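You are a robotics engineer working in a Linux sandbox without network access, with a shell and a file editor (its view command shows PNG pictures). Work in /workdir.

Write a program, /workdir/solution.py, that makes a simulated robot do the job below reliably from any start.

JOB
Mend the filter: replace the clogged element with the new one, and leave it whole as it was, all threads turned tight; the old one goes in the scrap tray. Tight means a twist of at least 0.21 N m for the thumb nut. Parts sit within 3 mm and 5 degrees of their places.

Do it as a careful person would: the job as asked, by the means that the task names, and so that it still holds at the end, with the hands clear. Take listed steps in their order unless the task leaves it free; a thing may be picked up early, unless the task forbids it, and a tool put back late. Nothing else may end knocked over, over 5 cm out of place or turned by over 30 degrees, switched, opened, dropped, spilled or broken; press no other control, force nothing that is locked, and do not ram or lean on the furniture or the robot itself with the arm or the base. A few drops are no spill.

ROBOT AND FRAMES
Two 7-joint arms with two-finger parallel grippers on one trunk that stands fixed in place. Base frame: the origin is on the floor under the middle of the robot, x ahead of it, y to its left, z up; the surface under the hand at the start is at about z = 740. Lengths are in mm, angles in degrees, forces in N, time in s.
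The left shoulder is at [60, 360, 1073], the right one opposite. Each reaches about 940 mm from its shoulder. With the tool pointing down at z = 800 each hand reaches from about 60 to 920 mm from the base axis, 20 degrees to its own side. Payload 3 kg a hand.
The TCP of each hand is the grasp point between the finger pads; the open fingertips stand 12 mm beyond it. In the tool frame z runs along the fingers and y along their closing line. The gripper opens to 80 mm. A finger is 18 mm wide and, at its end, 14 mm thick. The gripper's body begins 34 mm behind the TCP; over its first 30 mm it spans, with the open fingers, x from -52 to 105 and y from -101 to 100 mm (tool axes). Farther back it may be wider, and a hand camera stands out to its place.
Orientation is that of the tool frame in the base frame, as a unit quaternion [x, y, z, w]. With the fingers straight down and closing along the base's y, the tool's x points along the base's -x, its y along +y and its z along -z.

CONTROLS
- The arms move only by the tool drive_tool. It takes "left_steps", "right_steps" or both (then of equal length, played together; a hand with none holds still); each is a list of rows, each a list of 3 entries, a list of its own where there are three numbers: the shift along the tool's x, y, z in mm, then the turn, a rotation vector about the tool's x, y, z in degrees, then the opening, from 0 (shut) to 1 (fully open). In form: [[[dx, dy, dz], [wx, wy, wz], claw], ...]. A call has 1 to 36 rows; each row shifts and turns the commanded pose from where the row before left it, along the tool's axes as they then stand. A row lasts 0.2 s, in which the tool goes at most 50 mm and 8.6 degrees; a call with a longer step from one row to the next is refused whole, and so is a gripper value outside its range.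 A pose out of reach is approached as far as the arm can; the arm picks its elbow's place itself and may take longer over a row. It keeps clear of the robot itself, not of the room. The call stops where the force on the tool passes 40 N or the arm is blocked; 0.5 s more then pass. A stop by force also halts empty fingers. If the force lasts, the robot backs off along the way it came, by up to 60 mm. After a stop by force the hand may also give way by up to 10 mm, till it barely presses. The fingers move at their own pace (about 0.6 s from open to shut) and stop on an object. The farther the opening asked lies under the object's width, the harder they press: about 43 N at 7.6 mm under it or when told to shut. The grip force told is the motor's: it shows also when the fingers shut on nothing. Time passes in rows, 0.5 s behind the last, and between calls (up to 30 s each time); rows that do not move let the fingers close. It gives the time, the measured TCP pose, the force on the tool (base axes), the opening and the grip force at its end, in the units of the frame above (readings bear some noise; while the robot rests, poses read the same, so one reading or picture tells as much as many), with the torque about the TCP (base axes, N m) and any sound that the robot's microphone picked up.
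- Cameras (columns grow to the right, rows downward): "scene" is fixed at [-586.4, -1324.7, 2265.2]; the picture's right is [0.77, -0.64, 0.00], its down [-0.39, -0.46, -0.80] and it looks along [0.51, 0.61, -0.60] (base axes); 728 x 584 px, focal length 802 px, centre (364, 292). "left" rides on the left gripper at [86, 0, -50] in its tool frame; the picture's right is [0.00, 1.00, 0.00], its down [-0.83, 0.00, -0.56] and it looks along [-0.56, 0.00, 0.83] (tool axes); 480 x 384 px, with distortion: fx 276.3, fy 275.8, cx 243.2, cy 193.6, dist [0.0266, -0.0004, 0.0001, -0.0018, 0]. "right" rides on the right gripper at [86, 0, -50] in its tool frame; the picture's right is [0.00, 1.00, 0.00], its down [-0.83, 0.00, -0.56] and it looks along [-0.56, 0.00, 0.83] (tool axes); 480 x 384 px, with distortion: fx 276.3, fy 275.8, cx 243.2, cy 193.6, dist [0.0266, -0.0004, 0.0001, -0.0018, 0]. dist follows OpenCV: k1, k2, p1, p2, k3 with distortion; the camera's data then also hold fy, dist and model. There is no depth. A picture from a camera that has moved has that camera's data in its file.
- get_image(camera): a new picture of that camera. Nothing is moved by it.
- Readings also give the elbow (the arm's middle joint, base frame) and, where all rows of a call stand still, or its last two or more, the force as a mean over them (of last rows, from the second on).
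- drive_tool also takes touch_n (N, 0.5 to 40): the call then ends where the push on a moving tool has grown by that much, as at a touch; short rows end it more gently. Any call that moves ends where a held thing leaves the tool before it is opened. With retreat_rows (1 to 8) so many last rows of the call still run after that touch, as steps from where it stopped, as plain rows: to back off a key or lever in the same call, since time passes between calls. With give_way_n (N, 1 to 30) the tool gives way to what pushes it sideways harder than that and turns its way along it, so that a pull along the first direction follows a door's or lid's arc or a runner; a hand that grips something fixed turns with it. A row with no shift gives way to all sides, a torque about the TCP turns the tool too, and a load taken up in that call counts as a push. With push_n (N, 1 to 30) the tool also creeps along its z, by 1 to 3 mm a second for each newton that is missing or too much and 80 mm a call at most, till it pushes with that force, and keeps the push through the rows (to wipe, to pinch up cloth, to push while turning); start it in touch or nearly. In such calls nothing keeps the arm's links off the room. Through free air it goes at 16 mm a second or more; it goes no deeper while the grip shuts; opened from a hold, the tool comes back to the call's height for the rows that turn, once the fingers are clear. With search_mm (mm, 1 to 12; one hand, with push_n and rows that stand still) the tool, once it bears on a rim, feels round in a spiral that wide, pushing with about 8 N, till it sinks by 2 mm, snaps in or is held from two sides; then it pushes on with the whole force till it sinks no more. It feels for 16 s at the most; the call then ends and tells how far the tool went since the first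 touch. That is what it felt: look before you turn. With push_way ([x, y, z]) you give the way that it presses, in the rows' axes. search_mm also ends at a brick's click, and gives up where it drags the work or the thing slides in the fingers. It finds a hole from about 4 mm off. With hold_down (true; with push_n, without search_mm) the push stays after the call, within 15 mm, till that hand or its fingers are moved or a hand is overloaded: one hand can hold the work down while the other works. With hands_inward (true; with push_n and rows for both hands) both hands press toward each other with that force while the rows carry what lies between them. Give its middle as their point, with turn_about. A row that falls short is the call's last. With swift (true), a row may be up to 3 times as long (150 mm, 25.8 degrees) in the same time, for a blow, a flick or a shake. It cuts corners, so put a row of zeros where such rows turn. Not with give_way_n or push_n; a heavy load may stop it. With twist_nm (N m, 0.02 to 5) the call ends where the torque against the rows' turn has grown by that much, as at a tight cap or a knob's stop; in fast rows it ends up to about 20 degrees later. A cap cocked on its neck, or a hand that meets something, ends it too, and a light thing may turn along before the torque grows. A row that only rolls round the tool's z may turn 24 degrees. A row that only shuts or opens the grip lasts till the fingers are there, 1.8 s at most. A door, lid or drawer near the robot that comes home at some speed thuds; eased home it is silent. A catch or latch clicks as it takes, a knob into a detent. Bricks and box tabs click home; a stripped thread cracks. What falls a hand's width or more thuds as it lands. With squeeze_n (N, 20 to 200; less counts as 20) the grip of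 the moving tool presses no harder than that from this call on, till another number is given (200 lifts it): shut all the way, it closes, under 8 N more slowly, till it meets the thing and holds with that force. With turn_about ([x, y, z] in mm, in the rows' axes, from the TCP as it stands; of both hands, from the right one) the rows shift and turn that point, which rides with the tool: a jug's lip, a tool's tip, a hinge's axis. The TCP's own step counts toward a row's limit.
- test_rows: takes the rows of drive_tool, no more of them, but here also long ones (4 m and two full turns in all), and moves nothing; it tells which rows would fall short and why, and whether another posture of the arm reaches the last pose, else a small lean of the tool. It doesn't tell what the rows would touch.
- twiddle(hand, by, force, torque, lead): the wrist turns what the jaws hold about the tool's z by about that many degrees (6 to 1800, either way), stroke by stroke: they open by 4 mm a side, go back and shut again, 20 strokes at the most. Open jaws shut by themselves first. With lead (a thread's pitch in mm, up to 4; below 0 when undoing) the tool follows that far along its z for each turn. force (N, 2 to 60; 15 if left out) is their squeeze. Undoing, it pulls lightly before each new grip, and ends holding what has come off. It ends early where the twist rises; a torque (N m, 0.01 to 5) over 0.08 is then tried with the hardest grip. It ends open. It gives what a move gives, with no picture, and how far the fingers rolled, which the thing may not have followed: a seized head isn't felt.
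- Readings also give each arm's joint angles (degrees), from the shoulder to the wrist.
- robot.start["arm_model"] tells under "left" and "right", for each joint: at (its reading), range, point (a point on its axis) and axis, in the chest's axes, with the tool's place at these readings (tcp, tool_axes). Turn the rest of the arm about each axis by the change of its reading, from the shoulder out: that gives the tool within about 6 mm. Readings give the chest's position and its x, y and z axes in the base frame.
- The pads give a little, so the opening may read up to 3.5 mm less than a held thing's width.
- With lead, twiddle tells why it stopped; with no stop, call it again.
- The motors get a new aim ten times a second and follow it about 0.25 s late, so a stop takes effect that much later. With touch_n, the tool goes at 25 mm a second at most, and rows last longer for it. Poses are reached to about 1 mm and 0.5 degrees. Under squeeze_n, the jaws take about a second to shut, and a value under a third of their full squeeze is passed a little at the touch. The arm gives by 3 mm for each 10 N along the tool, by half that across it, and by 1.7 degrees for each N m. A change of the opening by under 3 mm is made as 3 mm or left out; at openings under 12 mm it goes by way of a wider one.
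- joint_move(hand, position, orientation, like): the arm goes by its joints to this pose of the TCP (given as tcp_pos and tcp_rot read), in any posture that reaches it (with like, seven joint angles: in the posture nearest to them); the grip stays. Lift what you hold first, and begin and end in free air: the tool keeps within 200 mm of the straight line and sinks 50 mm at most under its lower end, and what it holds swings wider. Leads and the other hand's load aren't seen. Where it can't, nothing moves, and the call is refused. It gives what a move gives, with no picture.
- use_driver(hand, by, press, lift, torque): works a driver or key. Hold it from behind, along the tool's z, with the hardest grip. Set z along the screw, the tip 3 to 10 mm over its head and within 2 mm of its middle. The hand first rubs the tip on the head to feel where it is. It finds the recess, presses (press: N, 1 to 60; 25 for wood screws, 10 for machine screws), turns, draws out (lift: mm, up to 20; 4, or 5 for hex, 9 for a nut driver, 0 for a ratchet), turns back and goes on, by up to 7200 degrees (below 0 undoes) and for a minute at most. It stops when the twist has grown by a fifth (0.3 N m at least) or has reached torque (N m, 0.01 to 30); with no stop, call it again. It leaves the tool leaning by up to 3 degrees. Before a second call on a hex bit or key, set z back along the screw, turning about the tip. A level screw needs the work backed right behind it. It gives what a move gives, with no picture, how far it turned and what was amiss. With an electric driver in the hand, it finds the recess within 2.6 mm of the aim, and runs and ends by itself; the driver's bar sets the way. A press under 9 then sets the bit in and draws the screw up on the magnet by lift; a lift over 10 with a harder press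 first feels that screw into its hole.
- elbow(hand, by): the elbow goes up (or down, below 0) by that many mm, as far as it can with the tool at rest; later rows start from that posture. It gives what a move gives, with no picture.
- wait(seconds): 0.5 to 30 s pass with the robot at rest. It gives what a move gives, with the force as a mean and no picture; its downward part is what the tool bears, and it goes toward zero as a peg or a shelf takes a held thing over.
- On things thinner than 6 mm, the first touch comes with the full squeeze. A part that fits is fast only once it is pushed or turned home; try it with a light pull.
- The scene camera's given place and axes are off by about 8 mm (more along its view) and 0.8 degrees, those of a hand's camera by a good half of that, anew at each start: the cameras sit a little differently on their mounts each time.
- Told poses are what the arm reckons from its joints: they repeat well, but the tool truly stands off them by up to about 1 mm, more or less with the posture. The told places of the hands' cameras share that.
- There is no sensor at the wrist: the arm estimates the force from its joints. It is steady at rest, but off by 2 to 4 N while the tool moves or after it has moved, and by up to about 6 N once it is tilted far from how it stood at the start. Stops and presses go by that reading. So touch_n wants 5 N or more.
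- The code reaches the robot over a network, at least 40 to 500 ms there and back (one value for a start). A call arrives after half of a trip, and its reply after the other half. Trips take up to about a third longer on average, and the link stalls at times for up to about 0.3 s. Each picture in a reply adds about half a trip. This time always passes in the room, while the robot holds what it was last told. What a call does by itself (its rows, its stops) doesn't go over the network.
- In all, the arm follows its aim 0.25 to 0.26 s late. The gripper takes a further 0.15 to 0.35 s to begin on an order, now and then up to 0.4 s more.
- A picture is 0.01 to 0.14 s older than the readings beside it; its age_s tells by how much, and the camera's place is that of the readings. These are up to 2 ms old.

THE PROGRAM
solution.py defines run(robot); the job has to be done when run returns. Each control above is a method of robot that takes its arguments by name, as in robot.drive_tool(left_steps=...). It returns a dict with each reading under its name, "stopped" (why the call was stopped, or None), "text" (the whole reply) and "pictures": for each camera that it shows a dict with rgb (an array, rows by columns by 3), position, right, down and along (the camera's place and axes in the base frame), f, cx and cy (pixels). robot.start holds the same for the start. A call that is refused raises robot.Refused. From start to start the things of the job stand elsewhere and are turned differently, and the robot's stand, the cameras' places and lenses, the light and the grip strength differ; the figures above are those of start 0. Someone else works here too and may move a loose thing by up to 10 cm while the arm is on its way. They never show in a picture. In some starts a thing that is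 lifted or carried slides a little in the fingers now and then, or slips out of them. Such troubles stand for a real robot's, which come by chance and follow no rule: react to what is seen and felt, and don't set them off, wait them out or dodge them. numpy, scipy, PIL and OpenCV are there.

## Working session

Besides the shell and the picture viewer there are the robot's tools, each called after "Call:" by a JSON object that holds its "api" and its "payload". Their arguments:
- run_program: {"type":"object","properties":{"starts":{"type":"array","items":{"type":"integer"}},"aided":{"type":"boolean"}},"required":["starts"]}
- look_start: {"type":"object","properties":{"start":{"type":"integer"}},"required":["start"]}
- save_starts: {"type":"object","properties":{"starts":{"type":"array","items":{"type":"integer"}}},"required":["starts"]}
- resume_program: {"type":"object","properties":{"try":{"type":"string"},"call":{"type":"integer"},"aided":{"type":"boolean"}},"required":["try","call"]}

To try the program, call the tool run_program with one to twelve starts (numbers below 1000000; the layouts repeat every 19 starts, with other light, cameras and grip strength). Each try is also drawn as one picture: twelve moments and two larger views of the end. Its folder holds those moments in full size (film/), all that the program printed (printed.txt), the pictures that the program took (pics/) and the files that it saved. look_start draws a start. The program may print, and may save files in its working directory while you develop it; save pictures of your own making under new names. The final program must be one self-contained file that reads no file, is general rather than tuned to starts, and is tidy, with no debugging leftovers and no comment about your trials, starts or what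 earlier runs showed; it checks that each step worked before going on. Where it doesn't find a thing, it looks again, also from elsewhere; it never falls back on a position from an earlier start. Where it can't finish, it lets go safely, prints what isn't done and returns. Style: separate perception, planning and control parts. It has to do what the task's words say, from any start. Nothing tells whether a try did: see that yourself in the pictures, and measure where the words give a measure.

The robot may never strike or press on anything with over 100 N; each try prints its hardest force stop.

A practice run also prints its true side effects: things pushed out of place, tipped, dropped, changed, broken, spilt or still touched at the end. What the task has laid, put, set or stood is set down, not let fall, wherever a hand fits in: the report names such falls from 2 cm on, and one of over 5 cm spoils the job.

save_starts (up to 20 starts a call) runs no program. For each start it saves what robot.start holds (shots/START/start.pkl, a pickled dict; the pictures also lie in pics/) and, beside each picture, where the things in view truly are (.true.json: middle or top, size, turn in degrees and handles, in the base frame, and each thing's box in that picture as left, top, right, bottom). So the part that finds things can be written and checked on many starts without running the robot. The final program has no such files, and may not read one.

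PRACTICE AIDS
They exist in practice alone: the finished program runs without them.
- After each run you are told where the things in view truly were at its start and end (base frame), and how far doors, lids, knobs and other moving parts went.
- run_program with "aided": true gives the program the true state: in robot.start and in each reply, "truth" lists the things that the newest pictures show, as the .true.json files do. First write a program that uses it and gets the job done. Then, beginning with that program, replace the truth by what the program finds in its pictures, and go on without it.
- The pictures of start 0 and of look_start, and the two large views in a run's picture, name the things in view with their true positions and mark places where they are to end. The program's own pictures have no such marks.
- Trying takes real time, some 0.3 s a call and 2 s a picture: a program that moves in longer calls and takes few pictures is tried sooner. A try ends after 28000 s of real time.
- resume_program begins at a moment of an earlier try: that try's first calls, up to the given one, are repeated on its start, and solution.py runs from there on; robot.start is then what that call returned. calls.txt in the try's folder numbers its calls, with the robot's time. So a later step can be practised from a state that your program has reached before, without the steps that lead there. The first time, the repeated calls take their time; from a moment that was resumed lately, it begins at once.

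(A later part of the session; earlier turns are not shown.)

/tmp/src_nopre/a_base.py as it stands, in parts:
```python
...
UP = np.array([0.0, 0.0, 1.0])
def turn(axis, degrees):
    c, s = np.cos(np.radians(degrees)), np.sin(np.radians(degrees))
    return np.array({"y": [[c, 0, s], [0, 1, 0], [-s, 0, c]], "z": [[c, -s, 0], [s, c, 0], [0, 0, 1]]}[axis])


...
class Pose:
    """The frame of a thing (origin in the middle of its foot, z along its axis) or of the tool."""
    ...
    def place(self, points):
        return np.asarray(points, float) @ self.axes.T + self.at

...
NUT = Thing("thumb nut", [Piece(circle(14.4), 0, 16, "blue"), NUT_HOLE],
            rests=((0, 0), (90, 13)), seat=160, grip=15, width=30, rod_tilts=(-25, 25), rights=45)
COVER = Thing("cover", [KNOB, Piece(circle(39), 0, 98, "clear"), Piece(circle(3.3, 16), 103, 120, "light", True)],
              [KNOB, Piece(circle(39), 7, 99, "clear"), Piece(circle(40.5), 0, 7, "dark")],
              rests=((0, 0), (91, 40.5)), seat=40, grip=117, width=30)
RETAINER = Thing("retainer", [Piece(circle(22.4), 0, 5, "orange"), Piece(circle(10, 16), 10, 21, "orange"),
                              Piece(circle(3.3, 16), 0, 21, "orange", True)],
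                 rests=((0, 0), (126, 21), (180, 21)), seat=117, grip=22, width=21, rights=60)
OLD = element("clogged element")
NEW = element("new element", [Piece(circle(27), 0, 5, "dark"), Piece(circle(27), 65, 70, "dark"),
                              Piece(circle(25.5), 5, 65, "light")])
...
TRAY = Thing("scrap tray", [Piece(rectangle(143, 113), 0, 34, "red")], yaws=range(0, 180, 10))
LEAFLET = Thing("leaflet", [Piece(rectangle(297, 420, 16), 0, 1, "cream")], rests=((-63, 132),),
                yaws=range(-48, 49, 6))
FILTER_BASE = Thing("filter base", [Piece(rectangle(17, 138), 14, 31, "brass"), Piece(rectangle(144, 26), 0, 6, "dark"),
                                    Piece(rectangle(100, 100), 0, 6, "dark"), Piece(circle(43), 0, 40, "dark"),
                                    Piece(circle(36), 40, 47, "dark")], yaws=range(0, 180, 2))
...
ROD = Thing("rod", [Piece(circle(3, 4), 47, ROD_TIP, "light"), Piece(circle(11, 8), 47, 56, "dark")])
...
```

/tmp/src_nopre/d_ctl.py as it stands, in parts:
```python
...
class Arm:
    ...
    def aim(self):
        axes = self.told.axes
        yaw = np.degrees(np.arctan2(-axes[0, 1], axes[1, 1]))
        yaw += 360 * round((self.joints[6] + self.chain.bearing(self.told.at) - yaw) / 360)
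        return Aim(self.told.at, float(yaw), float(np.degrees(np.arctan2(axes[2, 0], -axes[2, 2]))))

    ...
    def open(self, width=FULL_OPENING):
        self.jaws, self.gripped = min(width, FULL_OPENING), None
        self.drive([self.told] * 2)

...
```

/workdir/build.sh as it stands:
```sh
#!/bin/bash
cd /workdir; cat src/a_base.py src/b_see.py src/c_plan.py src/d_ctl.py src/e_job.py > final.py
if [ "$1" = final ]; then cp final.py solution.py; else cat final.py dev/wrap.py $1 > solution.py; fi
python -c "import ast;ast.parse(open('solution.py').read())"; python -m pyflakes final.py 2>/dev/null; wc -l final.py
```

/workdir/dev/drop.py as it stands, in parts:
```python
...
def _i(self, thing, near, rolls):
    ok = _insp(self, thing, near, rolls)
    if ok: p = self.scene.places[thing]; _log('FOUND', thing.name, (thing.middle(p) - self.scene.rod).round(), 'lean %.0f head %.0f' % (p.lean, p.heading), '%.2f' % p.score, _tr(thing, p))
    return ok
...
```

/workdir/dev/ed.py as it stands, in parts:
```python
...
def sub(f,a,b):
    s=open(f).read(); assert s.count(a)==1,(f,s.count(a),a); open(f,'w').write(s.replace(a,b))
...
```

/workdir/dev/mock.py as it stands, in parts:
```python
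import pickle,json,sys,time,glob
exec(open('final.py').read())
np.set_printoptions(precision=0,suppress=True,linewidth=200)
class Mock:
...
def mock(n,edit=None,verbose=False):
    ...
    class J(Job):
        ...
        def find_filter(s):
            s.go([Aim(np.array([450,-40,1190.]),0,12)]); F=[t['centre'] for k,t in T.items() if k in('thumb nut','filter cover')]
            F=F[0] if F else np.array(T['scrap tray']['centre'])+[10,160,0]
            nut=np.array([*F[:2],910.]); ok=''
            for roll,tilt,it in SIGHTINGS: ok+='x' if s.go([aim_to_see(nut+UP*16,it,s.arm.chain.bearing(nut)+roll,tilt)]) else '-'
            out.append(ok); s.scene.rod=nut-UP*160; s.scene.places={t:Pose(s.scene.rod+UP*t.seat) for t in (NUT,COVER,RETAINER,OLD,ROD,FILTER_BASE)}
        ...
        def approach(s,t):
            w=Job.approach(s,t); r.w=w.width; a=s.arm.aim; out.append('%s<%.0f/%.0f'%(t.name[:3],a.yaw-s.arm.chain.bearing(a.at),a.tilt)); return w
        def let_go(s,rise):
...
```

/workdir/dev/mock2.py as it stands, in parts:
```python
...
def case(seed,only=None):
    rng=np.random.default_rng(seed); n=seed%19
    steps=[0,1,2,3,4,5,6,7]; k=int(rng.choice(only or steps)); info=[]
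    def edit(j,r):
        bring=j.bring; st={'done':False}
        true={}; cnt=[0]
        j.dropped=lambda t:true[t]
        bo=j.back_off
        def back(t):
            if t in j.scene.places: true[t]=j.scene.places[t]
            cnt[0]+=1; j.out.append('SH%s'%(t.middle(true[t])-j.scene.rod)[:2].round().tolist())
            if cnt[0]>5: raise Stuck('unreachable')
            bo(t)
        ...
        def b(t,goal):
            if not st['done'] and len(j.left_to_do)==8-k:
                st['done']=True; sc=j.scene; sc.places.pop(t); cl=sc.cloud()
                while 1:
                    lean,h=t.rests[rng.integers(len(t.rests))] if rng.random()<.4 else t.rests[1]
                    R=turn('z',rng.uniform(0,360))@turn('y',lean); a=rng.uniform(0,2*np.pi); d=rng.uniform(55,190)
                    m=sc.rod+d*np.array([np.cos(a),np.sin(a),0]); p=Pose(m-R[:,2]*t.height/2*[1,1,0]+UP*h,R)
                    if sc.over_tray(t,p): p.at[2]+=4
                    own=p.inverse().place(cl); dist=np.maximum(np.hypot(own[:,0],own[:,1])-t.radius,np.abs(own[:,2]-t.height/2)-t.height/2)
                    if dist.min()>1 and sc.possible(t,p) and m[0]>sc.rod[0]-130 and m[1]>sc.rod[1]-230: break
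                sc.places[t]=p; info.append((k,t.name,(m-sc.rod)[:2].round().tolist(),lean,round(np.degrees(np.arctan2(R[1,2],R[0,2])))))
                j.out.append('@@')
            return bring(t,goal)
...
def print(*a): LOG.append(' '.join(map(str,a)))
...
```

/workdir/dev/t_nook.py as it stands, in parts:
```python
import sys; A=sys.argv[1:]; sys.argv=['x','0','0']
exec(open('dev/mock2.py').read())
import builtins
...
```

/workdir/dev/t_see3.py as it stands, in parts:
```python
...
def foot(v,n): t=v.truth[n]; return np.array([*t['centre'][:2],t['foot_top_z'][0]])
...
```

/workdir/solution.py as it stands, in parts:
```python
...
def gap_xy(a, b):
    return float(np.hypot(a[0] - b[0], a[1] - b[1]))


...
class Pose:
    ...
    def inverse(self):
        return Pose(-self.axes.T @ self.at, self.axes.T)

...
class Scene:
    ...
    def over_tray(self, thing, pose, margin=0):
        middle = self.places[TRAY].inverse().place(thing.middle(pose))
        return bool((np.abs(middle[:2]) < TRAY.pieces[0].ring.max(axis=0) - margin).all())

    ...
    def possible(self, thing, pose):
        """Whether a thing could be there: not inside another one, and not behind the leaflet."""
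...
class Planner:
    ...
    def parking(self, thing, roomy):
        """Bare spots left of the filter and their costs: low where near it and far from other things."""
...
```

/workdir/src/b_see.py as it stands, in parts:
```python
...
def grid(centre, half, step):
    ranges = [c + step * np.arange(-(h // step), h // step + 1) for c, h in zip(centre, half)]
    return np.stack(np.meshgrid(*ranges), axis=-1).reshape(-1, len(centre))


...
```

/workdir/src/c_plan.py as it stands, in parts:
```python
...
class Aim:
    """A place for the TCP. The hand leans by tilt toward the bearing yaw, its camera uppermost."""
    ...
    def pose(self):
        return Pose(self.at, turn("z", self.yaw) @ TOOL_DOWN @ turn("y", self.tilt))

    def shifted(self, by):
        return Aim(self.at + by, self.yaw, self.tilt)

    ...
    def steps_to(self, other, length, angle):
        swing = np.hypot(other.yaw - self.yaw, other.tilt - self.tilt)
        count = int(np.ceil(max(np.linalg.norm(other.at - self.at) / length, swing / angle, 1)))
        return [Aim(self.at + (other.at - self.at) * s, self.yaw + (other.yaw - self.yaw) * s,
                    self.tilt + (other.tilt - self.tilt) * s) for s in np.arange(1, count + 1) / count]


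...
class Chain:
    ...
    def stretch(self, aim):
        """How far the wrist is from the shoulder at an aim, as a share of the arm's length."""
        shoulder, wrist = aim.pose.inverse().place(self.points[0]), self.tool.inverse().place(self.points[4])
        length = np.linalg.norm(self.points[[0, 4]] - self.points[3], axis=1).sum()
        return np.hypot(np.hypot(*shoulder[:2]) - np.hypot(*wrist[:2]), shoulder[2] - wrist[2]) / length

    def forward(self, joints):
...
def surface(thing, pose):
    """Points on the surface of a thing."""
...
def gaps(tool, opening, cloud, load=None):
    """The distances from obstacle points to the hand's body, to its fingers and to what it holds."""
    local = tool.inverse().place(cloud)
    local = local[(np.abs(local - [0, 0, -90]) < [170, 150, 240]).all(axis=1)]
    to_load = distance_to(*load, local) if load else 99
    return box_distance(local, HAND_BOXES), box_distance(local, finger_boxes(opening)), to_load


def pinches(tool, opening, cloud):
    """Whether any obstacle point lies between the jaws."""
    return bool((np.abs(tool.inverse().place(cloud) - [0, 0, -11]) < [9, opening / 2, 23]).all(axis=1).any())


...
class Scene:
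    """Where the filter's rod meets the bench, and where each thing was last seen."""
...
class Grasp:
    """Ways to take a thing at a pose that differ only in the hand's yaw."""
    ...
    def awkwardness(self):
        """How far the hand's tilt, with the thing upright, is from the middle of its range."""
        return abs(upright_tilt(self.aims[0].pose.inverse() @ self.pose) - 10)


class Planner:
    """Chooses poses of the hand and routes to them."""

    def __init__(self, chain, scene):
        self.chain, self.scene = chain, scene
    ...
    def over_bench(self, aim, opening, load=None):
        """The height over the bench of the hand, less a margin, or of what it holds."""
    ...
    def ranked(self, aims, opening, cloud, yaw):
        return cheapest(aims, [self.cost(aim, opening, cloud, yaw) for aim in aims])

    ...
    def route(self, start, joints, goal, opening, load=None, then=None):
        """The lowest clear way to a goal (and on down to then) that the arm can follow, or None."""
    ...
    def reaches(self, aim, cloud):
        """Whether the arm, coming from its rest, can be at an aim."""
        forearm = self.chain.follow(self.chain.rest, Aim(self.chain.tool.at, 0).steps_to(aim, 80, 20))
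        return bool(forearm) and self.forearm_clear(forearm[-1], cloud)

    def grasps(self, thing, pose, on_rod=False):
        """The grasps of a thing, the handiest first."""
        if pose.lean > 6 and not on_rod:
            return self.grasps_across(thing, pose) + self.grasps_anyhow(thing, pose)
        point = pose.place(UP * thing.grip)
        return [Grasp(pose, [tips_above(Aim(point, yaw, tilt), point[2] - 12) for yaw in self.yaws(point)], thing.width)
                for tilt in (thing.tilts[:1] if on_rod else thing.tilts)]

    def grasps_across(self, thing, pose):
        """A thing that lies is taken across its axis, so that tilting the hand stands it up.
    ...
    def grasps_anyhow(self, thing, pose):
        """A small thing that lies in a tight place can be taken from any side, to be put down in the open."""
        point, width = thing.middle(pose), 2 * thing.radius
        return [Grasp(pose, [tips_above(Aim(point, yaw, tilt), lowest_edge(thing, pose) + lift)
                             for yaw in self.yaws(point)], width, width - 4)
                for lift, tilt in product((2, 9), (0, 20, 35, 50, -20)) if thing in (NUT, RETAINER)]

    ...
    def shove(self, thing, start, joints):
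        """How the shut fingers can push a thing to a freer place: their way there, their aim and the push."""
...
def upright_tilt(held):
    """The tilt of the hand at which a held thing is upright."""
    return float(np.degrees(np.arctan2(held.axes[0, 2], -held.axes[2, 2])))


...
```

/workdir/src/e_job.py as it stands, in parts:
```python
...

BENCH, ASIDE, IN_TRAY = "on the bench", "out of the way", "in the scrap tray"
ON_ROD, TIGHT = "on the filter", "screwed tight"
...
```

```bash
cd /workdir && cat > dev/c36.py <<'E'
exec(open('dev/mock.py').read().split("if __name__")[0])
r=Mock(17); T=r.T; ch=r.ch['left']
rod=np.array([510,-50,750.]); sc=Scene(rod)
P=sc.places
for t in (ROD,FILTER_BASE): P[t]=Pose(rod.copy())
P[NEW]=Pose(rod+UP*47); P[TRAY]=Pose(rod+[-10,-160,0]); P[OLD]=Pose(rod+[-8,-160,4])
R=turn('z',8); P[LEAFLET]=Pose(np.array([713,-42,883.])-29.5*R[:,0],R@turn('y',-63))
P[COVER]=Pose(np.array([511,250,750.])); P[NUT]=Pose(np.array([450,130,750.]))
g=grid(rod+[0,120,0],(220,420,0),20); d=g-rod; cl=sc.cloud()
sc.bare=g[(d[:,0]>-90)&(d[:,1]>-200)&(np.linalg.norm(g[:,None,:2]-cl[:,:2],axis=-1).min(axis=1)>35)]
pl=Planner(ch,sc)
L=surface(LEAFLET,P[LEAFLET]); print('leaflet corners',P[LEAFLET].place([[148,210,0],[-148,210,0]]))
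for head in (60,80,98,120):
    R=turn('z',head)@turn('y',126); m=np.array([676,180,765.]); foot=m-R[:,2]*10.5; foot[2]=771
    P[RETAINER]=p=Pose(foot,R)
    start=Aim(np.array([560,250,1050.]),0); 
    q=ch.rest.copy()
    for a in Aim(ch.tool.at,0).steps_to(start,40,8):
        for _ in range(4):
            tool,points,axes=ch.forward(q); miss=np.r_[(a.pose.at-tool.at)/300,Rotation.from_matrix(a.pose.axes@tool.axes.T).as_rotvec()]
            J=np.vstack([np.cross(axes,tool.at-points).T/300,axes.T]); q=q+np.degrees(J.T@np.linalg.solve(J@J.T+1e-4*np.eye(6),miss))
    t=time.time(); f=pl.approach(RETAINER,start,q); print(head,'approach',f and (f[1],f[2]),time.time()-t)
    t=time.time(); f=pl.shove(RETAINER,start,q); print('  shove',f and f[1:],time.time()-t)
    cloud=sc.cloud()
    for gr in pl.grasps(RETAINER,p):
        for a in gr.aims:
            room=pl.room(a,gr.width+12,cloud)
            if room>-12: print('   yaw %.0f tilt %.0f room %.0f stretch %.2f reach %s'%(a.yaw,a.tilt,room,ch.stretch(a),pl.reaches(a,cloud)),np.array(gaps(a.pose,gr.width+12,cloud)),'bench %.0f'%pl.over_bench(a,gr.width+12))
E
python dev/c36.py
```

```text
leaflet corners [[ 721.  171. 1015.]
 [ 588.  152.  751.]]
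60 approach None 0.7437489032745361
  shove None 8.294199228286743
   yaw 9 tilt 20 room -12 stretch 0.87 reach False [-6.  4. 99.] bench 1
   yaw -5 tilt 35 room -5 stretch 0.96 reach False [ 1.  6. 99.] bench 1
   yaw 9 tilt 35 room -9 stretch 0.95 reach False [-3.  4. 99.] bench 1
   yaw -159 tilt -20 room -7 stretch 0.86 reach False [-1.  4. 99.] bench 1
   yaw -75 tilt -20 room -8 stretch 0.74 reach True [-2.  4. 99.] bench 1
   yaw -5 tilt 35 room -5 stretch 0.96 reach False [ 1.  7. 99.] bench 8
   yaw 9 tilt 35 room -9 stretch 0.95 reach False [-3.  5. 99.] bench 8
   yaw -33 tilt 50 room -5 stretch 1.03 reach False [ 1.  9. 99.] bench 5
   yaw -19 tilt 50 room -6 stretch 1.04 reach False [ 0.  9. 99.] bench 5
   yaw -5 tilt 50 room -7 stretch 1.04 reach False [-1.  8. 99.] bench 5
   yaw 9 tilt 50 room -9 stretch 1.02 reach False [-3.  6. 99.] bench 5
   yaw 23 tilt 50 room -10 stretch 0.99 reach False [-4.  4. 99.] bench 5
   yaw 37 tilt 50 room -8 stretch 0.95 reach False [-2.  4. 99.] bench 5
   yaw 51 tilt 50 room -8 stretch 0.91 reach False [-2.  5. 99.] bench 5
   yaw 65 tilt 50 room -9 stretch 0.86 reach True [-3.  5. 99.] bench 5
   yaw 79 tilt 50 room -11 stretch 0.81 reach True [-5.  4. 99.] bench 5
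   yaw -159 tilt -20 room -9 stretch 0.86 reach False [-3.  4. 99.] bench 8
   yaw -75 tilt -20 room -4 stretch 0.74 reach True [ 2.  4. 99.] bench 8
80 approach None 0.6856555938720703
  shove None 8.587277889251709
   yaw 80 tilt 50 room -10 stretch 0.80 reach True [-4.  6. 99.] bench 1
   yaw -100 tilt -20 room -3 stretch 0.78 reach True [ 3.  6. 99.] bench 4
   yaw -100 tilt -15 room -11 stretch 0.78 reach True [-5.  6. 99.] bench 5
   yaw 9 tilt 20 room -12 stretch 0.87 reach False [-6.  6. 99.] bench 1
   yaw -5 tilt 35 room -5 stretch 0.96 reach False [ 1.  7. 99.] bench 1
   yaw 9 tilt 35 room -9 stretch 0.95 reach False [-3.  6. 99.] bench 1
   yaw -159 tilt -20 room -7 stretch 0.86 reach False [-1.  5. 99.] bench 1
   yaw -75 tilt -20 room -8 stretch 0.74 reach True [-2.  4. 99.] bench 1
   yaw -5 tilt 35 room -5 stretch 0.96 reach False [ 1.  9. 99.] bench 8
   yaw 9 tilt 35 room -9 stretch 0.95 reach False [-3.  8. 99.] bench 8
   yaw -33 tilt 50 room -5 stretch 1.03 reach False [ 1.  6. 99.] bench 5
   yaw -19 tilt 50 room -6 stretch 1.04 reach False [ 0.  8. 99.] bench 5
   yaw -5 tilt 50 room -7 stretch 1.04 reach False [-1.  9. 99.] bench 5
   yaw 9 tilt 50 room -9 stretch 1.02 reach False [-3.  9. 99.] bench 5
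   yaw 23 tilt 50 room -10 stretch 0.99 reach False [-4.  7. 99.] bench 5
   yaw 37 tilt 50 room -8 stretch 0.95 reach False [-2.  4. 99.] bench 5
   yaw 51 tilt 50 room -8 stretch 0.91 reach False [-2.  4. 99.] bench 5
   yaw 65 tilt 50 room -9 stretch 0.86 reach True [-3.  4. 99.] bench 5
   yaw 79 tilt 50 room -11 stretch 0.81 reach True [-5.  6. 99.] bench 5
   yaw -159 tilt -20 room -9 stretch 0.86 reach False [-3.  5. 99.] bench 8
   yaw -75 tilt -20 room -4 stretch 0.74 reach True [ 2.  4. 99.] bench 8
98 approach None 0.6146631240844727
  shove None 6.447952032089233
   yaw -82 tilt -25 room -4 stretch 0.75 reach True [ 2.  6. 99.] bench 4
   yaw -82 tilt -20 room -6 stretch 0.76 reach True [-0.  6. 99.] bench 4
   yaw 9 tilt 20 room -12 stretch 0.87 reach False [-6.  7. 99.] bench 1
   yaw -5 tilt 35 room -5 stretch 0.96 reach False [ 1.  6. 99.] bench 1
   yaw 9 tilt 35 room -9 stretch 0.95 reach False [-3.  7. 99.] bench 1
   yaw -159 tilt -20 room -7 stretch 0.86 reach False [-1.  6. 99.] bench 1
   yaw -75 tilt -20 room -8 stretch 0.74 reach True [-2.  5. 99.] bench 1
   yaw -5 tilt 35 room -5 stretch 0.96 reach False [ 1.  9. 99.] bench 8
   yaw 9 tilt 35 room -9 stretch 0.95 reach False [-3.  9. 99.] bench 8
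   yaw -33 tilt 50 room -5 stretch 1.03 reach False [ 1.  4. 99.] bench 5
   yaw -19 tilt 50 room -6 stretch 1.04 reach False [ 0.  6. 99.] bench 5
   yaw -5 tilt 50 room -7 stretch 1.04 reach False [-1.  8. 99.] bench 5
   yaw 9 tilt 50 room -9 stretch 1.02 reach False [-3.  9. 99.] bench 5
   yaw 23 tilt 50 room -10 stretch 0.99 reach False [-4.  9. 99.] bench 5
   yaw 37 tilt 50 room -8 stretch 0.95 reach False [-2.  8. 99.] bench 5
   yaw 51 tilt 50 room -8 stretch 0.91 reach False [-2.  5. 99.] bench 5
   yaw 65 tilt 50 room -9 stretch 0.86 reach True [-3.  4. 99.] bench 5
   yaw 79 tilt 50 room -11 stretch 0.81 reach True [-5.  4. 99.] bench 5
   yaw -159 tilt -20 room -9 stretch 0.86 reach False [-3.  8. 99.] bench 8
   yaw -75 tilt -20 room -4 stretch 0.74 reach True [ 2.  5. 99.] bench 8
120 approach None 0.6915202140808105
  shove None 6.525712251663208
   yaw 9 tilt 20 room -12 stretch 0.87 reach False [-6.  6. 99.] bench 1
   yaw -5 tilt 35 room -5 stretch 0.96 reach False [ 1.  5. 99.] bench 1
   yaw 9 tilt 35 room -9 stretch 0.95 reach False [-3.  6. 99.] bench 1
   yaw -159 tilt -20 room -7 stretch 0.86 reach False [-1.  7. 99.] bench 1
   yaw -75 tilt -20 room -8 stretch 0.74 reach True [-2.  4. 99.] bench 1
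   yaw -5 tilt 35 room -5 stretch 0.96 reach False [ 1.  5. 99.] bench 8
   yaw 9 tilt 35 room -9 stretch 0.95 reach False [-3.  8. 99.] bench 8
   yaw -33 tilt 50 room -5 stretch 1.03 reach False [ 1.  4. 99.] bench 5
   yaw -19 tilt 50 room -6 stretch 1.04 reach False [ 0.  4. 99.] bench 5
   yaw -5 tilt 50 room -7 stretch 1.04 reach False [-1.  5. 99.] bench 5
   yaw 9 tilt 50 room -9 stretch 1.02 reach False [-3.  7. 99.] bench 5
   yaw 23 tilt 50 room -10 stretch 0.99 reach False [-4.  9. 99.] bench 5
   yaw 37 tilt 50 room -8 stretch 0.95 reach False [-2.  9. 99.] bench 5
   yaw 51 tilt 50 room -8 stretch 0.91 reach False [-2.  9. 99.] bench 5
   yaw 65 tilt 50 room -9 stretch 0.86 reach True [-3.  7. 99.] bench 5
   yaw 79 tilt 50 room -11 stretch 0.81 reach True [-5.  4. 99.] bench 5
   yaw -159 tilt -20 room -9 stretch 0.86 reach False [-3.  9. 99.] bench 8
   yaw -75 tilt -20 room -4 stretch 0.74 reach True [ 2.  4. 99.] bench 8
```

```bash
cd /workdir && nproc && cp -r src src_027 && cp solution.py solution_027.py && python - <<'E'
s=open('dev/mock2.py').read()
a=s.index("                while 1:"); b=s.index("                sc.places[t]=p; info")
new='''                home=sc.places_was
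                ends=[sc.rod,sc.places[TRAY].at] if t is OLD else [sc.rod,home.at if gap_xy(home.at,sc.rod)>20 else (j.plan.parking(t,False)[0][0])]
                def free(p):
                    own=p.inverse().place(cl); return np.maximum(np.hypot(own[:,0],own[:,1])-t.radius,np.abs(own[:,2]-t.height/2)-t.height/2).min()
                def at(m,R,h):
                    p=Pose(np.array([m[0],m[1],750.])-R[:,2]*t.height/2*[1,1,0]+UP*h,R)
                    if sc.over_tray(t,p): p.at[2]+=4
                    return p
                while 1:
                    lean,h=t.rests[rng.integers(len(t.rests))] if rng.random()<.4 else t.rests[1]
                    R=turn('z',rng.uniform(0,360))@turn('y',lean); a=rng.uniform(0,2*np.pi); d=rng.exponential(90)
                    m=ends[0]+(ends[1]-ends[0])*rng.random()+rng.normal(0,25,3); p=at(m,R,h)
                    if free(p)<1 or not sc.possible(t,p): continue
                    for _ in range(int(d/2)):
                        m2=m+2*np.array([np.cos(a),np.sin(a),0]); q=at(m2,R,h)
                        if free(q)<0.5: break
                        m,p=m2,q
                    if sc.possible(t,p) and m[0]>sc.rod[0]-130 and m[1]>sc.rod[1]-230: break
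'''
s=s[:a]+new+s[b:]
s=s.replace("sc=j.scene; sc.places.pop(t);","sc=j.scene; sc.places_was=sc.places.pop(t);")
open('dev/mock3.py','w').write(s)
E
cat > m3.sh <<'E'
#!/bin/bash
# usage: m3.sh TAG FROM TO
export OMP_NUM_THREADS=1 OPENBLAS_NUM_THREADS=1
cd /workdir; N=$(nproc); S=$(( ($3-$2+N-1)/N ))
for i in $(seq 0 $((N-1))); do python dev/mock3.py $(($2+i*S)) $(($2+(i+1)*S)) 200 > /tmp/m3_$1_$i.txt 2>&1 & done; wait
cat /tmp/m3_$1_?.txt > /tmp/m3_$1.txt; grep -c ' OK ' /tmp/m3_$1.txt; grep -v ' OK ' /tmp/m3_$1.txt | cut -c1-170
E
chmod +x m3.sh; ./build.sh final; md5sum solution.py; time ./m3.sh a 0 200
```

```text
2
1641 final.py
234fdb8d52aaf549a15f5a3b2069abe5  solution.py
Still running in the background as job /tmp/bash_jobs.1000/988df9b6243a (pid 9454).
```

```bash
cd /workdir && wc -l /tmp/m3_a_?.txt; grep -v ' OK ' /tmp/m3_a_?.txt | cut -c1-200
```

```text
79 /tmp/m3_a_0.txt
35 FAIL (0, 'thumb nut', [-10.0, 103.0], 90, -14) carries 1 52s | [] shoves 6 16 FAIL unreachable [410.   0.] rows 175 30 room -169 jm 2 5  thu<95/20 >56,184@-17/-25 L45 SH[0.0, 0.0] SH[0.0, 0.0] SH[0
69 FAIL (0, 'thumb nut', [-27.0, 64.0], 90, -49) carries 28 183s | ['tainer and the clogged element', 'ut: blocked by the new element'] shoves 1 12 FAIL the thumb nut couldn't be put on the bench [760
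```

```bash
cd /workdir && sed -i 's/N=$(nproc)/N=2/' m3.sh; cat /tmp/m3_a_0.txt | cut -c1-140 | head -80; (OMP_NUM_THREADS=1 timeout 560 python dev/mock3.py 200 300 200 > /tmp/m3_a_x.txt 2>&1; grep -v ' OK ' /tmp/m3_a_x.txt | cut -c1-200; wc -l /tmp/m3_a_x.txt)
```

```text
0 OK (6, 'cover', [44.0, 175.0], 91, 15) carries 9 7s | [] shoves 0 
1 OK (3, 'clogged element', [-31.0, -177.0], 90, -75) carries 7 4s | [] shoves 0 
2 OK (6, 'cover', [39.0, 297.0], 0, 0) carries 8 5s | [] shoves 0 
3 OK (6, 'cover', [-68.0, 127.0], 0, 0) carries 8 4s | [] shoves 0 
4 OK (5, 'retainer', [43.0, 135.0], 126, -9) carries 10 13s | [] shoves 0 
5 OK (5, 'retainer', [-7.0, 113.0], 126, -174) carries 10 9s | [] shoves 0 
6 OK (3, 'clogged element', [23.0, -145.0], 90, 172) carries 7 4s | [] shoves 0 
7 OK (7, 'thumb nut', [74.0, 191.0], 90, -81) carries 9 5s | [] shoves 0 
8 OK (5, 'retainer', [-29.0, 135.0], 126, 43) carries 9 4s | [] shoves 0 
9 OK (3, 'clogged element', [13.0, -155.0], 90, 70) carries 7 3s | [] shoves 0 
10 OK (6, 'cover', [99.0, 171.0], 91, 50) carries 9 5s | [] shoves 0 
11 OK (1, 'cover', [98.0, 279.0], 91, -143) carries 8 8s | [] shoves 0 
12 OK (4, 'new element', [21.0, 139.0], 90, 93) carries 9 4s | [] shoves 0 
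13 OK (7, 'thumb nut', [-12.0, 202.0], 90, -68) carries 9 6s | [] shoves 0 
14 OK (1, 'cover', [-4.0, 326.0], 91, -10) carries 8 6s | [] shoves 0 
15 OK (7, 'thumb nut', [73.0, 102.0], 90, -79) carries 10 7s | [] shoves 0 
16 OK (4, 'new element', [-5.0, 119.0], 0, 0) carries 8 5s | [] shoves 0 
17 OK (5, 'retainer', [17.0, 125.0], 180, -159) carries 10 8s | [] shoves 0 
18 OK (7, 'thumb nut', [178.0, 186.0], 90, 101) carries 9 16s | [] shoves 0 
19 OK (4, 'new element', [119.0, 90.0], 90, -56) carries 9 6s | [] shoves 0 
20 OK (7, 'thumb nut', [66.0, 41.0], 0, 0) carries 11 45s | ['humb nut: blocked by the cover'] shoves 0   cov<81/-0 >60,360@25/0 thu<-101/-2
21 OK (2, 'retainer', [148.0, 287.0], 126, -104) carries 9 7s | [] shoves 0 
22 OK (6, 'cover', [-36.0, 254.0], 0, 0) carries 8 4s | [] shoves 0 
23 OK (0, 'thumb nut', [3.0, 145.0], 90, 46) carries 9 10s | [] shoves 1 
24 OK (3, 'clogged element', [30.0, -150.0], 90, -95) carries 7 4s | [] shoves 0 
25 OK (4, 'new element', [46.0, 99.0], 90, 149) carries 9 6s | [] shoves 0 
26 OK (6, 'cover', [69.0, 327.0], 91, -34) carries 9 5s | [] shoves 0 
27 OK (0, 'thumb nut', [-125.0, 270.0], 90, 44) carries 8 4s | [] shoves 0 
28 OK (5, 'retainer', [24.0, 251.0], 126, 172) carries 10 7s | [] shoves 0 
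29 OK (7, 'thumb nut', [65.0, 64.0], 90, 79) carries 9 5s | [] shoves 0 
30 OK (0, 'thumb nut', [12.0, 151.0], 90, 33) carries 8 6s | [] shoves 0 
31 OK (4, 'new element', [16.0, 138.0], 90, 15) carries 9 4s | [] shoves 0 
32 OK (7, 'thumb nut', [-79.0, 334.0], 90, 136) carries 9 5s | [] shoves 0 
33 OK (7, 'thumb nut', [52.0, 190.0], 90, 75) carries 9 8s | [] shoves 0 
34 OK (0, 'thumb nut', [24.0, 69.0], 90, 87) carries 9 88s | ['tainer and the clogged element'] shoves 0 
35 FAIL (0, 'thumb nut', [-10.0, 103.0], 90, -14) carries 1 52s | [] shoves 6 16 FAIL unreachable [410.   0.] rows 175 30 room -169 jm 2 5  
36 OK (3, 'clogged element', [34.0, -160.0], 0, 0) carries 7 4s | [] shoves 0 
37 OK (1, 'cover', [4.0, 319.0], 91, 23) carries 8 4s | [] shoves 0 
38 OK (1, 'cover', [-35.0, 97.0], 91, 49) carries 8 16s | [] shoves 0 
39 OK (7, 'thumb nut', [30.0, 218.0], 90, 49) carries 9 5s | [] shoves 0 
40 OK (4, 'new element', [85.0, 175.0], 90, -21) carries 9 4s | [] shoves 0 
41 OK (5, 'retainer', [9.0, 137.0], 126, -96) carries 10 32s | [] shoves 0 
42 OK (0, 'thumb nut', [-57.0, 103.0], 90, -51) carries 9 6s | [] shoves 0 
43 OK (4, 'new element', [-107.0, -1.0], 90, -110) carries 9 5s | [] shoves 0 
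44 OK (5, 'retainer', [108.0, 171.0], 0, 0) carries 8 4s | [] shoves 0 
45 OK (7, 'thumb nut', [118.0, 38.0], 90, -85) carries 9 9s | [] shoves 0 
46 OK (4, 'new element', [87.0, 161.0], 90, -115) carries 9 4s | [] shoves 0 
47 OK (0, 'thumb nut', [-64.0, 28.0], 90, 175) carries 8 20s | ['humb nut: blocked by the cover'] shoves 0 
48 OK (1, 'cover', [88.0, 166.0], 91, -175) carries 8 5s | [] shoves 0 
49 OK (0, 'thumb nut', [67.0, 115.0], 0, 0) carries 7 3s | [] shoves 0 
50 OK (6, 'cover', [-37.0, 233.0], 91, 119) carries 9 4s | [] shoves 0 
51 OK (3, 'clogged element', [-8.0, -174.0], 90, -33) carries 7 4s | [] shoves 0 
52 OK (7, 'thumb nut', [91.0, 181.0], 90, -173) carries 9 8s | [] shoves 0 
53 OK (6, 'cover', [114.0, 252.0], 91, 119) carries 9 5s | [] shoves 0 
54 OK (2, 'retainer', [-20.0, 96.0], 126, 76) carries 9 8s | [] shoves 0 
55 OK (7, 'thumb nut', [5.0, 223.0], 90, 79) carries 9 5s | [] shoves 0 
56 OK (2, 'retainer', [16.0, 92.0], 180, -7) carries 10 24s | ['er: blocked by the new element'] shoves 0 
57 OK (0, 'thumb nut', [-115.0, 140.0], 90, 68) carries 9 11s | [] shoves 0 
58 OK (4, 'new element', [-80.0, 73.0], 90, 170) carries 10 14s | [] shoves 0 
59 OK (6, 'cover', [-52.0, 169.0], 91, 153) carries 9 5s | [] shoves 0 
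60 OK (1, 'cover', [120.0, 226.0], 0, 0) carries 7 4s | [] shoves 0 
61 OK (3, 'clogged element', [19.0, -134.0], 90, -174) carries 7 5s | [] shoves 0 
62 OK (3, 'clogged element', [-1.0, -176.0], 90, -49) carries 7 5s | [] shoves 0 
63 OK (3, 'clogged element', [-4.0, -143.0], 90, -79) carries 7 4s | [] shoves 0 
64 OK (4, 'new element', [15.0, 105.0], 90, -113) carries 9 13s | [] shoves 0 
65 OK (1, 'cover', [-71.0, 294.0], 0, 0) carries 7 4s | [] shoves 0 
66 OK (7, 'thumb nut', [-98.0, 208.0], 90, -75) carries 9 5s | [] shoves 0 
67 OK (6, 'cover', [64.0, 164.0], 91, 80) carries 9 8s | [] shoves 0 
68 OK (3, 'clogged element', [21.0, -131.0], 0, 0) carries 7 4s | [] shoves 0 
69 FAIL (0, 'thumb nut', [-27.0, 64.0], 90, -49) carries 28 183s | ['tainer and the clogged element', 'ut: blocked by the new element'] shov
70 OK (5, 'retainer', [-13.0, 119.0], 0, 0) carries 8 5s | [] shoves 0 
71 OK (7, 'thumb nut', [9.0, 116.0], 0, 0) carries 8 8s | [] shoves 0 
72 OK (7, 'thumb nut', [164.0, 170.0], 90, 83) carries 10 9s | [] shoves 0 
73 OK (6, 'cover', [79.0, 223.0], 91, 29) carries 9 15s | [] shoves 1 
74 OK (1, 'cover', [6.0, 298.0], 91, -138) carries 8 4s | [] shoves 0 
75 OK (5, 'retainer', [-23.0, 113.0], 0, 0) carries 8 5s | [] shoves 0 
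76 OK (4, 'new element', [89.0, 33.0], 0, 0) carries 8 5s | [] shoves 0 
77 OK (0, 'thumb nut', [67.0, 46.0], 90, 27) carries 8 6s | [] shoves 0 
78 OK (5, 'retainer', [6.0, 105.0], 126, -173) carries 10 9s | [] shoves 0 
42 /tmp/m3_a_x.txt
```

```bash
cd /workdir && kill -- -$(cat /tmp/bash_jobs.1000/988df9b6243a/pid) 2>/dev/null; pkill -f mock3; wc -l /tmp/m3_a_?.txt; grep -v ' OK ' /tmp/m3_a_?.txt | cut -c1-170
python - <<'E'
s=open('dev/mock3.py').read()
a=s.index("                    m=ends[0]+"); b=s.index("                sc.places[t]=p; info")
new='''                    Lf=sc.places[LEAFLET]; c0=Lf.place([-148,210,0]); c1=Lf.place([148,210,0]); out=Lf.axes[:,1]
                    m=c0+(c1-c0)*rng.uniform(0,1); p=at(m,R,h)
                    while ((surface(t,p)-c0)@out).min()<0: m=m+out; p=at(m,R,h)
                    if free(p)>0 and sc.possible(t,p): break
'''
s=s[:a]+new+s[b:]
s=s.replace("steps=[0,1,2,3,4,5,6,7]","steps=[0,1,2,4,5,6,7]").replace("cnt[0]>5","cnt[0]>3")
open('dev/mock4.py','w').write(s)
E
sed -i 's/dev\/mock3.py/dev\/${M:-mock3}.py/' m3.sh
time M=mock4 timeout 570 ./m3.sh b 0 40; cat /tmp/m3_b_?.txt | cut -c1-120
```

```text
  109 /tmp/m3_a_0.txt
   42 /tmp/m3_a_x.txt
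  151 total
/tmp/m3_a_0.txt:35 FAIL (0, 'thumb nut', [-10.0, 103.0], 90, -14) carries 1 52s | [] shoves 6 16 FAIL unreachable [410.   0.] rows 175 30 room -169 jm 2 5  thu<95/20 >56,
/tmp/m3_a_0.txt:69 FAIL (0, 'thumb nut', [-27.0, 64.0], 90, -49) carries 28 183s | ['tainer and the clogged element', 'ut: blocked by the new element'] shoves 1 12 FAIL t
/tmp/m3_a_0.txt:79 FAIL (0, 'thumb nut', [154.0, 26.0], 90, -30) carries 0 463s | [] shoves 6 3 FAIL unreachable [460.   0.] rows 113 0 room 23 jm 1 463s   SH[154.0, 26.0
/tmp/m3_a_0.txt:108 FAIL (0, 'thumb nut', [56.0, 60.0], 90, -168) carries 0 209s | [] shoves 6 13 FAIL unreachable [760.  50.] rows 119 0 room 31 jm 1 209s  SH[56.0, 60.0
0 OK (6, 'cover', [317.0, 255.0], 91, 15) carries 9 29s | [] shoves 1 
1 OK (4, 'new element', [265.0, 265.0], 90, 52) carries 10 15s | [] shoves 0 
2 OK (6, 'cover', [198.0, 291.0], 0, 0) carries 8 4s | [] shoves 0 
3 OK (6, 'cover', [221.0, 360.0], 0, 0) carries 8 5s | [] shoves 0 
4 OK (6, 'cover', [111.0, 304.0], 91, -9) carries 9 15s | [] shoves 1 
5 FAIL (5, 'retainer', [159.0, 281.0], 126, -174) carries 5 195s | [] shoves 4 5 FAIL unreachable [ 460. -100.] rows 383
6 FAIL (4, 'new element', [322.0, 291.0], 90, 133) carries 4 20s | [] shoves 4 6 FAIL unreachable [610.   0.] rows 332 1
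20 OK (7, 'thumb nut', [213.0, 248.0], 90, 44) carries 9 9s | [] shoves 0 
21 FAIL (2, 'retainer', [237.0, 274.0], 126, -104) carries 2 239s | [] shoves 4 2 FAIL unreachable [560.  50.] rows 214 
22 OK (6, 'cover', [295.0, 360.0], 0, 0) carries 8 5s | [] shoves 0 
real	9m30.008s
user	0m0.002s
sys	0m0.007s
```

```bash
cd /workdir && pkill -f mock4; cat > dev/edge.py <<'E'
import sys; ARG=sys.argv[1:]
exec(open('dev/mock.py').read().split("if __name__")[0].replace("'final.py'",repr(ARG[0])))
def setup(n):
    r=Mock(n); T=r.T; ch=r.ch['left']
    F=[t['centre'] for k,t in T.items() if k in('thumb nut','filter cover')]; F=F[0] if F else np.array(T['scrap tray']['centre'])+[10,160,0]
    rod=np.array([*F[:2],750.]); sc=Scene(rod); P=sc.places
    for t in (ROD,FILTER_BASE): P[t]=Pose(rod.copy())
    P[TRAY]=Pose(rod+[-10,-160,0]); L=T['leaflet']; R=turn('z',L['yaw']+90); P[LEAFLET]=Pose(np.array(L['centre'])-29.5*R[:,0],R@turn('y',-63))
    g=grid(rod+[0,120,0],(220,420,0),20); d=g-rod; cl=sc.cloud()
    sc.bare=g[(d[:,0]>-90)&(d[:,1]>-200)&(np.linalg.norm(g[:,None,:2]-cl[:,:2],axis=-1).min(axis=1)>35)]
    start=Aim(rod+[30,250,330.],0); q=ch.rest.copy()
    for a in Aim(ch.tool.at,0).steps_to(start,40,8):
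        for _ in range(4):
            tool,points,axes=ch.forward(q); miss=np.r_[(a.pose.at-tool.at)/300,Rotation.from_matrix(a.pose.axes@tool.axes.T).as_rotvec()]
            J=np.vstack([np.cross(axes,tool.at-points).T/300,axes.T]); q=q+np.degrees(J.T@np.linalg.solve(J@J.T+1e-4*np.eye(6),miss))
    return sc,Planner(ch,sc),start,q
for seed in range(int(ARG[1]),int(ARG[2])):
    rng=np.random.default_rng(seed); sc,pl,start,q=setup(seed%19); t=[NUT,RETAINER,COVER,NEW][seed%4]
    lean,h=t.rests[rng.integers(len(t.rests))] if rng.random()<.4 else t.rests[1]
    R=turn('z',rng.uniform(0,360))@turn('y',lean)
    at=lambda m:Pose(np.array([m[0],m[1],750.])-R[:,2]*t.height/2*[1,1,0]+UP*h,R)
    Lf=sc.places[LEAFLET]; c0=Lf.place([-148,210,0]); c1=Lf.place([148,210,0]); out=Lf.axes[:,1]; u=rng.uniform(0,1)
    m=c0+(c1-c0)*u; p=at(m)
    while ((surface(t,p)-c0)@out).min()<0: m=m+out; p=at(m)
    sc.places[t]=p; t0=time.time(); f=pl.approach(t,start,q); res='grasp'
    if not f: f=pl.shove(t,start,q); res='shove' if f else 'NONE'
    print(seed,res,t.name[:3],'at',m[:2],'u %.1f'%u,'lean',lean,'head %.0f'%p.heading,f and '%.0f/%.0f'%(f[1].yaw,f[1].tilt),f[2] if res=='shove' else '','%.0fs'%(time.time()-t0),flush=True)
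E
cp final.py dev/f027.py
python - <<'E'
exec(open('dev/ed.py').read())
sub(C,'''        return abs(upright_tilt(self.aims[0].pose.inverse() @ self.pose) - 10)
''','''        return abs(upright_tilt(self.aims[0].pose.inverse() @ self.pose) - 10)

    def off_centre(self, by):
        """The same grasp with the thing off the middle of the fingers' width."""
        aims = [aim.shifted(turn("z", aim.yaw)[:, 0] * by) for aim in self.aims]
        return Grasp(self.pose, aims, self.width, self.slack)
''')
sub(C,'''            return self.grasps_across(thing, pose) + self.grasps_anyhow(thing, pose)
''','''            grasps = self.grasps_across(thing, pose) + self.grasps_anyhow(thing, pose)
            return grasps + [grasp.off_centre(by) for grasp in grasps for by in (-5.5, 5.5)]
''')
E
cat src/a_base.py src/b_see.py src/c_plan.py src/d_ctl.py src/e_job.py > final.py
export OMP_NUM_THREADS=1 OPENBLAS_NUM_THREADS=1
python dev/c36.py | grep -v yaw.*tilt.*room
(timeout 500 python dev/edge.py dev/f027.py 0 76 > /tmp/e0.txt &  timeout 500 python dev/edge.py final.py 0 76 > /tmp/e1.txt; wait); for f in /tmp/e0.txt /tmp/e1.txt; do cut -d' ' -f2 $f | sort | uniq -c; done; grep NONE /tmp/e1.txt
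```

```text
leaflet corners [[ 721.  171. 1015.]
 [ 588.  152.  751.]]
60 approach None 2.0143611431121826
  shove None 7.864035606384277
80 approach None 2.0325417518615723
  shove None 8.311241865158081
98 approach None 1.8911261558532715
  shove None 6.256251573562622
120 approach None 1.9081175327301025
  shove None 6.27201247215271
     35 NONE
     33 grasp
      8 shove
     35 NONE
     35 grasp
      6 shove
4 NONE thu at [659. 393.] u 1.0 lean 90 head -176 None  39s
5 NONE ret at [637. 174.] u 0.5 lean 126 head -69 None  6s
8 NONE thu at [966. 325.] u 0.8 lean 0 head 0 None  0s
9 NONE ret at [651. 306.] u 0.6 lean 126 head 103 None  7s
12 NONE thu at [879. 319.] u 0.2 lean 90 head 68 None  1s
13 NONE ret at [963. 334.] u 0.8 lean 126 head -52 None  1s
17 NONE ret at [659. 188.] u 0.6 lean 126 head 58 None  7s
20 NONE thu at [682. 284.] u 0.5 lean 0 head 0 None  6s
21 NONE ret at [760. 321.] u 0.7 lean 126 head -142 None  6s
24 NONE thu at [635. 176.] u 0.5 lean 90 head -153 None  6s
25 NONE ret at [893. 266.] u 0.4 lean 180 head 78 None  4s
28 NONE thu at [673. 302.] u 0.8 lean 90 head -41 None  8s
31 NONE new at [941. 350.] u 0.7 lean 90 head 24 None  2s
32 NONE thu at [898. 322.] u 0.3 lean 90 head 136 None  1s
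33 NONE ret at [669. 302.] u 0.9 lean 126 head -155 None  32s
36 NONE thu at [640. 175.] u 0.4 lean 0 head 0 None  6s
40 NONE thu at [791. 323.] u 0.9 lean 90 head -110 None  7s
44 NONE thu at [974. 266.] u 1.0 lean 90 head 146 None  0s
45 NONE ret at [682. 251.] u 0.8 lean 126 head -170 None  14s
46 NONE cov at [890. 351.] u 0.3 lean 91 head 28 None  2s
48 NONE thu at [787. 263.] u 0.7 lean 0 head 0 None  3s
49 NONE ret at [722. 331.] u 0.6 lean 180 head 141 None  9s
50 NONE cov at [920. 374.] u 0.5 lean 91 head -60 None  1s
51 NONE new at [885. 345.] u 0.3 lean 90 head 111 None  1s
52 NONE thu at [618. 290.] u 0.5 lean 90 head -153 None  7s
53 NONE ret at [689. 229.] u 0.9 lean 180 head 119 None  64s
56 NONE thu at [741. 163.] u 1.0 lean 90 head 6 None  10s
57 NONE ret at [715. 222.] u 0.8 lean 126 head 169 None  20s
60 NONE thu at [755. 336.] u 1.0 lean 0 head 0 None  50s
61 NONE ret at [623. 389.] u 0.7 lean 180 head -118 None  30s
65 NONE ret at [891. 319.] u 0.2 lean 126 head 135 None  1s
68 NONE thu at [727. 323.] u 0.7 lean 90 head -55 None  4s
69 NONE ret at [969. 343.] u 0.9 lean 126 head -170 None  1s
70 NONE cov at [979. 361.] u 1.0 lean 0 head 0 None  1s
74 NONE cov at [672. 205.] u 0.7 lean 91 head -173 None  20s
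```

```bash
cd /workdir && cat >> dev/c36.py <<'E'
print('---')
R=turn('z',98)@turn('y',126); m=np.array([676,180,765.]); foot=m-R[:,2]*10.5; foot[2]=771
P[RETAINER]=p=Pose(foot,R); cloud=sc.cloud(); others=sc.cloud(RETAINER)
for gr in pl.grasps(RETAINER,p):
  for op in (min(gr.width+30,80),gr.width+12):
    for a in pl.ranked(gr.aims,op,cloud,0):
        print('yaw %.0f tilt %.0f room %.0f stretch %.2f reach %s pinch %s'%(a.yaw,a.tilt,pl.room(a,op,cloud),ch.stretch(a),pl.reaches(a,cloud),pinches(a.pose,op,others)),np.array(gaps(a.pose,op,cloud)), bool(pl.route(start,q,a.shifted(UP*70),op,then=a)))
E
sed -i 's/for head in (60,80,98,120)/for head in (98,)/' dev/c36.py; python dev/c36.py | sed -n '/---/,$p'
```

```text
---
```

```bash
cd /workdir && cat >> dev/c36.py <<'E'
print('+++')
Lc=surface(LEAFLET,P[LEAFLET]); S=surface(RETAINER,p)
for gr in pl.grasps(RETAINER,p):
    for a in gr.aims:
        if abs(a.yaw+82)<2 and -36<a.tilt<-9:
            op=gr.width+12
            print(a.at,'tilt',a.tilt,'room %.0f'%pl.room(a,op,cloud),'bench %.1f'%pl.over_bench(a,op),'leaf',[np.array(gaps(a.shifted(UP*z).pose,op,Lc)[:2]) for z in (0,15,40,90)],'self',np.array(gaps(a.pose,op,S)[:2]),'cover',np.array(gaps(a.pose,op,surface(COVER,P[COVER]))[:2]))
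E
python dev/c36.py | sed -n '/+++/,$p'; grep -n "^exec\|final" dev/mock.py | head
```

```text
+++
[677. 174. 770.] tilt -35 room -99 bench -11.0 leaf [array([ 9., 17.]), array([ 8., 12.]), array([1., 5.]), array([-7., -3.])] self [12.  6.] cover [11. 82.]
[677. 174. 770.] tilt -30 room -99 bench -1.2 leaf [array([ 5., 17.]), array([ 5., 10.]), array([1., 4.]), array([-10.,  -2.])] self [11.  6.] cover [13. 83.]
[677. 174. 770.] tilt -25 room -4 bench 3.9 leaf [array([ 2., 15.]), array([1., 9.]), array([-4.,  3.]), array([-14.,  -2.])] self [12.  6.] cover [17. 85.]
[677. 174. 770.] tilt -20 room -6 bench 4.2 leaf [array([-0., 12.]), array([-2.,  8.]), array([-8.,  2.]), array([-16.,  -1.])] self [12.  6.] cover [22. 86.]
[677. 174. 770.] tilt -15 room -16 bench 4.6 leaf [array([-10.,  10.]), array([-10.,   7.]), array([-9.,  1.]), array([-16.,  -1.])] self [12.  6.] cover [27. 87.]
[677. 174. 770.] tilt -10 room -25 bench 5.2 leaf [array([-19.,   8.]), array([-20.,   6.]), array([-19.,   0.]), array([-19.,  -1.])] self [13.  6.] cover [32. 89.]
[676. 179. 770.] tilt -35 room -99 bench -11.0 leaf [array([14., 20.]), array([14., 16.]), array([ 5., 11.]), array([-3.,  2.])] self [15.  6.] cover [11. 79.]
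[678. 168. 770.] tilt -35 room -99 bench -11.0 leaf [array([ 4., 15.]), array([3., 8.]), array([1., 0.]), array([-10.,  -7.])] self [8. 6.] cover [11. 85.]
[676. 179. 770.] tilt -30 room -99 bench -1.2 leaf [array([10., 19.]), array([10., 15.]), array([ 1., 10.]), array([-8.,  2.])] self [14.  6.] cover [12. 80.]
[678. 168. 770.] tilt -30 room -99 bench -1.2 leaf [array([ 1., 13.]), array([-0.,  7.]), array([-1., -1.]), array([-13.,  -7.])] self [9. 6.] cover [15. 86.]
[676. 179. 770.] tilt -25 room -17 bench 3.9 leaf [array([ 7., 18.]), array([ 5., 13.]), array([1., 8.]), array([-11.,   3.])] self [14.  6.] cover [14. 81.]
[678. 168. 770.] tilt -25 room -7 bench 3.9 leaf [array([-1., 10.]), array([-2.,  7.]), array([-8., -2.]), array([-15.,  -7.])] self [9. 6.] cover [19. 88.]
[676. 179. 770.] tilt -20 room -21 bench 4.2 leaf [array([ 3., 17.]), array([ 1., 12.]), array([-6.,  8.]), array([-15.,   4.])] self [14.  6.] cover [18. 83.]
[678. 168. 770.] tilt -20 room -12 bench 4.2 leaf [array([-6.,  8.]), array([-5.,  6.]), array([-8., -2.]), array([-16.,  -7.])] self [10.  6.] cover [25. 89.]
[676. 179. 770.] tilt -15 room -11 bench 4.6 leaf [array([-5., 14.]), array([-5., 11.]), array([-8.,  7.]), array([-16.,   4.])] self [14.  6.] cover [24. 84.]
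[678. 168. 770.] tilt -15 room -22 bench 4.6 leaf [array([-16.,   7.]), array([-15.,   5.]), array([-13.,  -2.]), array([-16.,  -6.])] self [11.  6.] cover [30. 91.]
[676. 179. 770.] tilt -10 room -21 bench 5.2 leaf [array([-15.,  12.]), array([-15.,   9.]), array([-13.,   6.]), array([-16.,   5.])] self [14.  6.] cover [28. 86.]
[678. 168. 770.] tilt -10 room -29 bench 5.2 leaf [array([-23.,   7.]), array([-23.,   5.]), array([-24.,  -2.]), array([-20.,  -6.])] self [12.  6.] cover [36. 93.]
2:exec(open('final.py').read())
```

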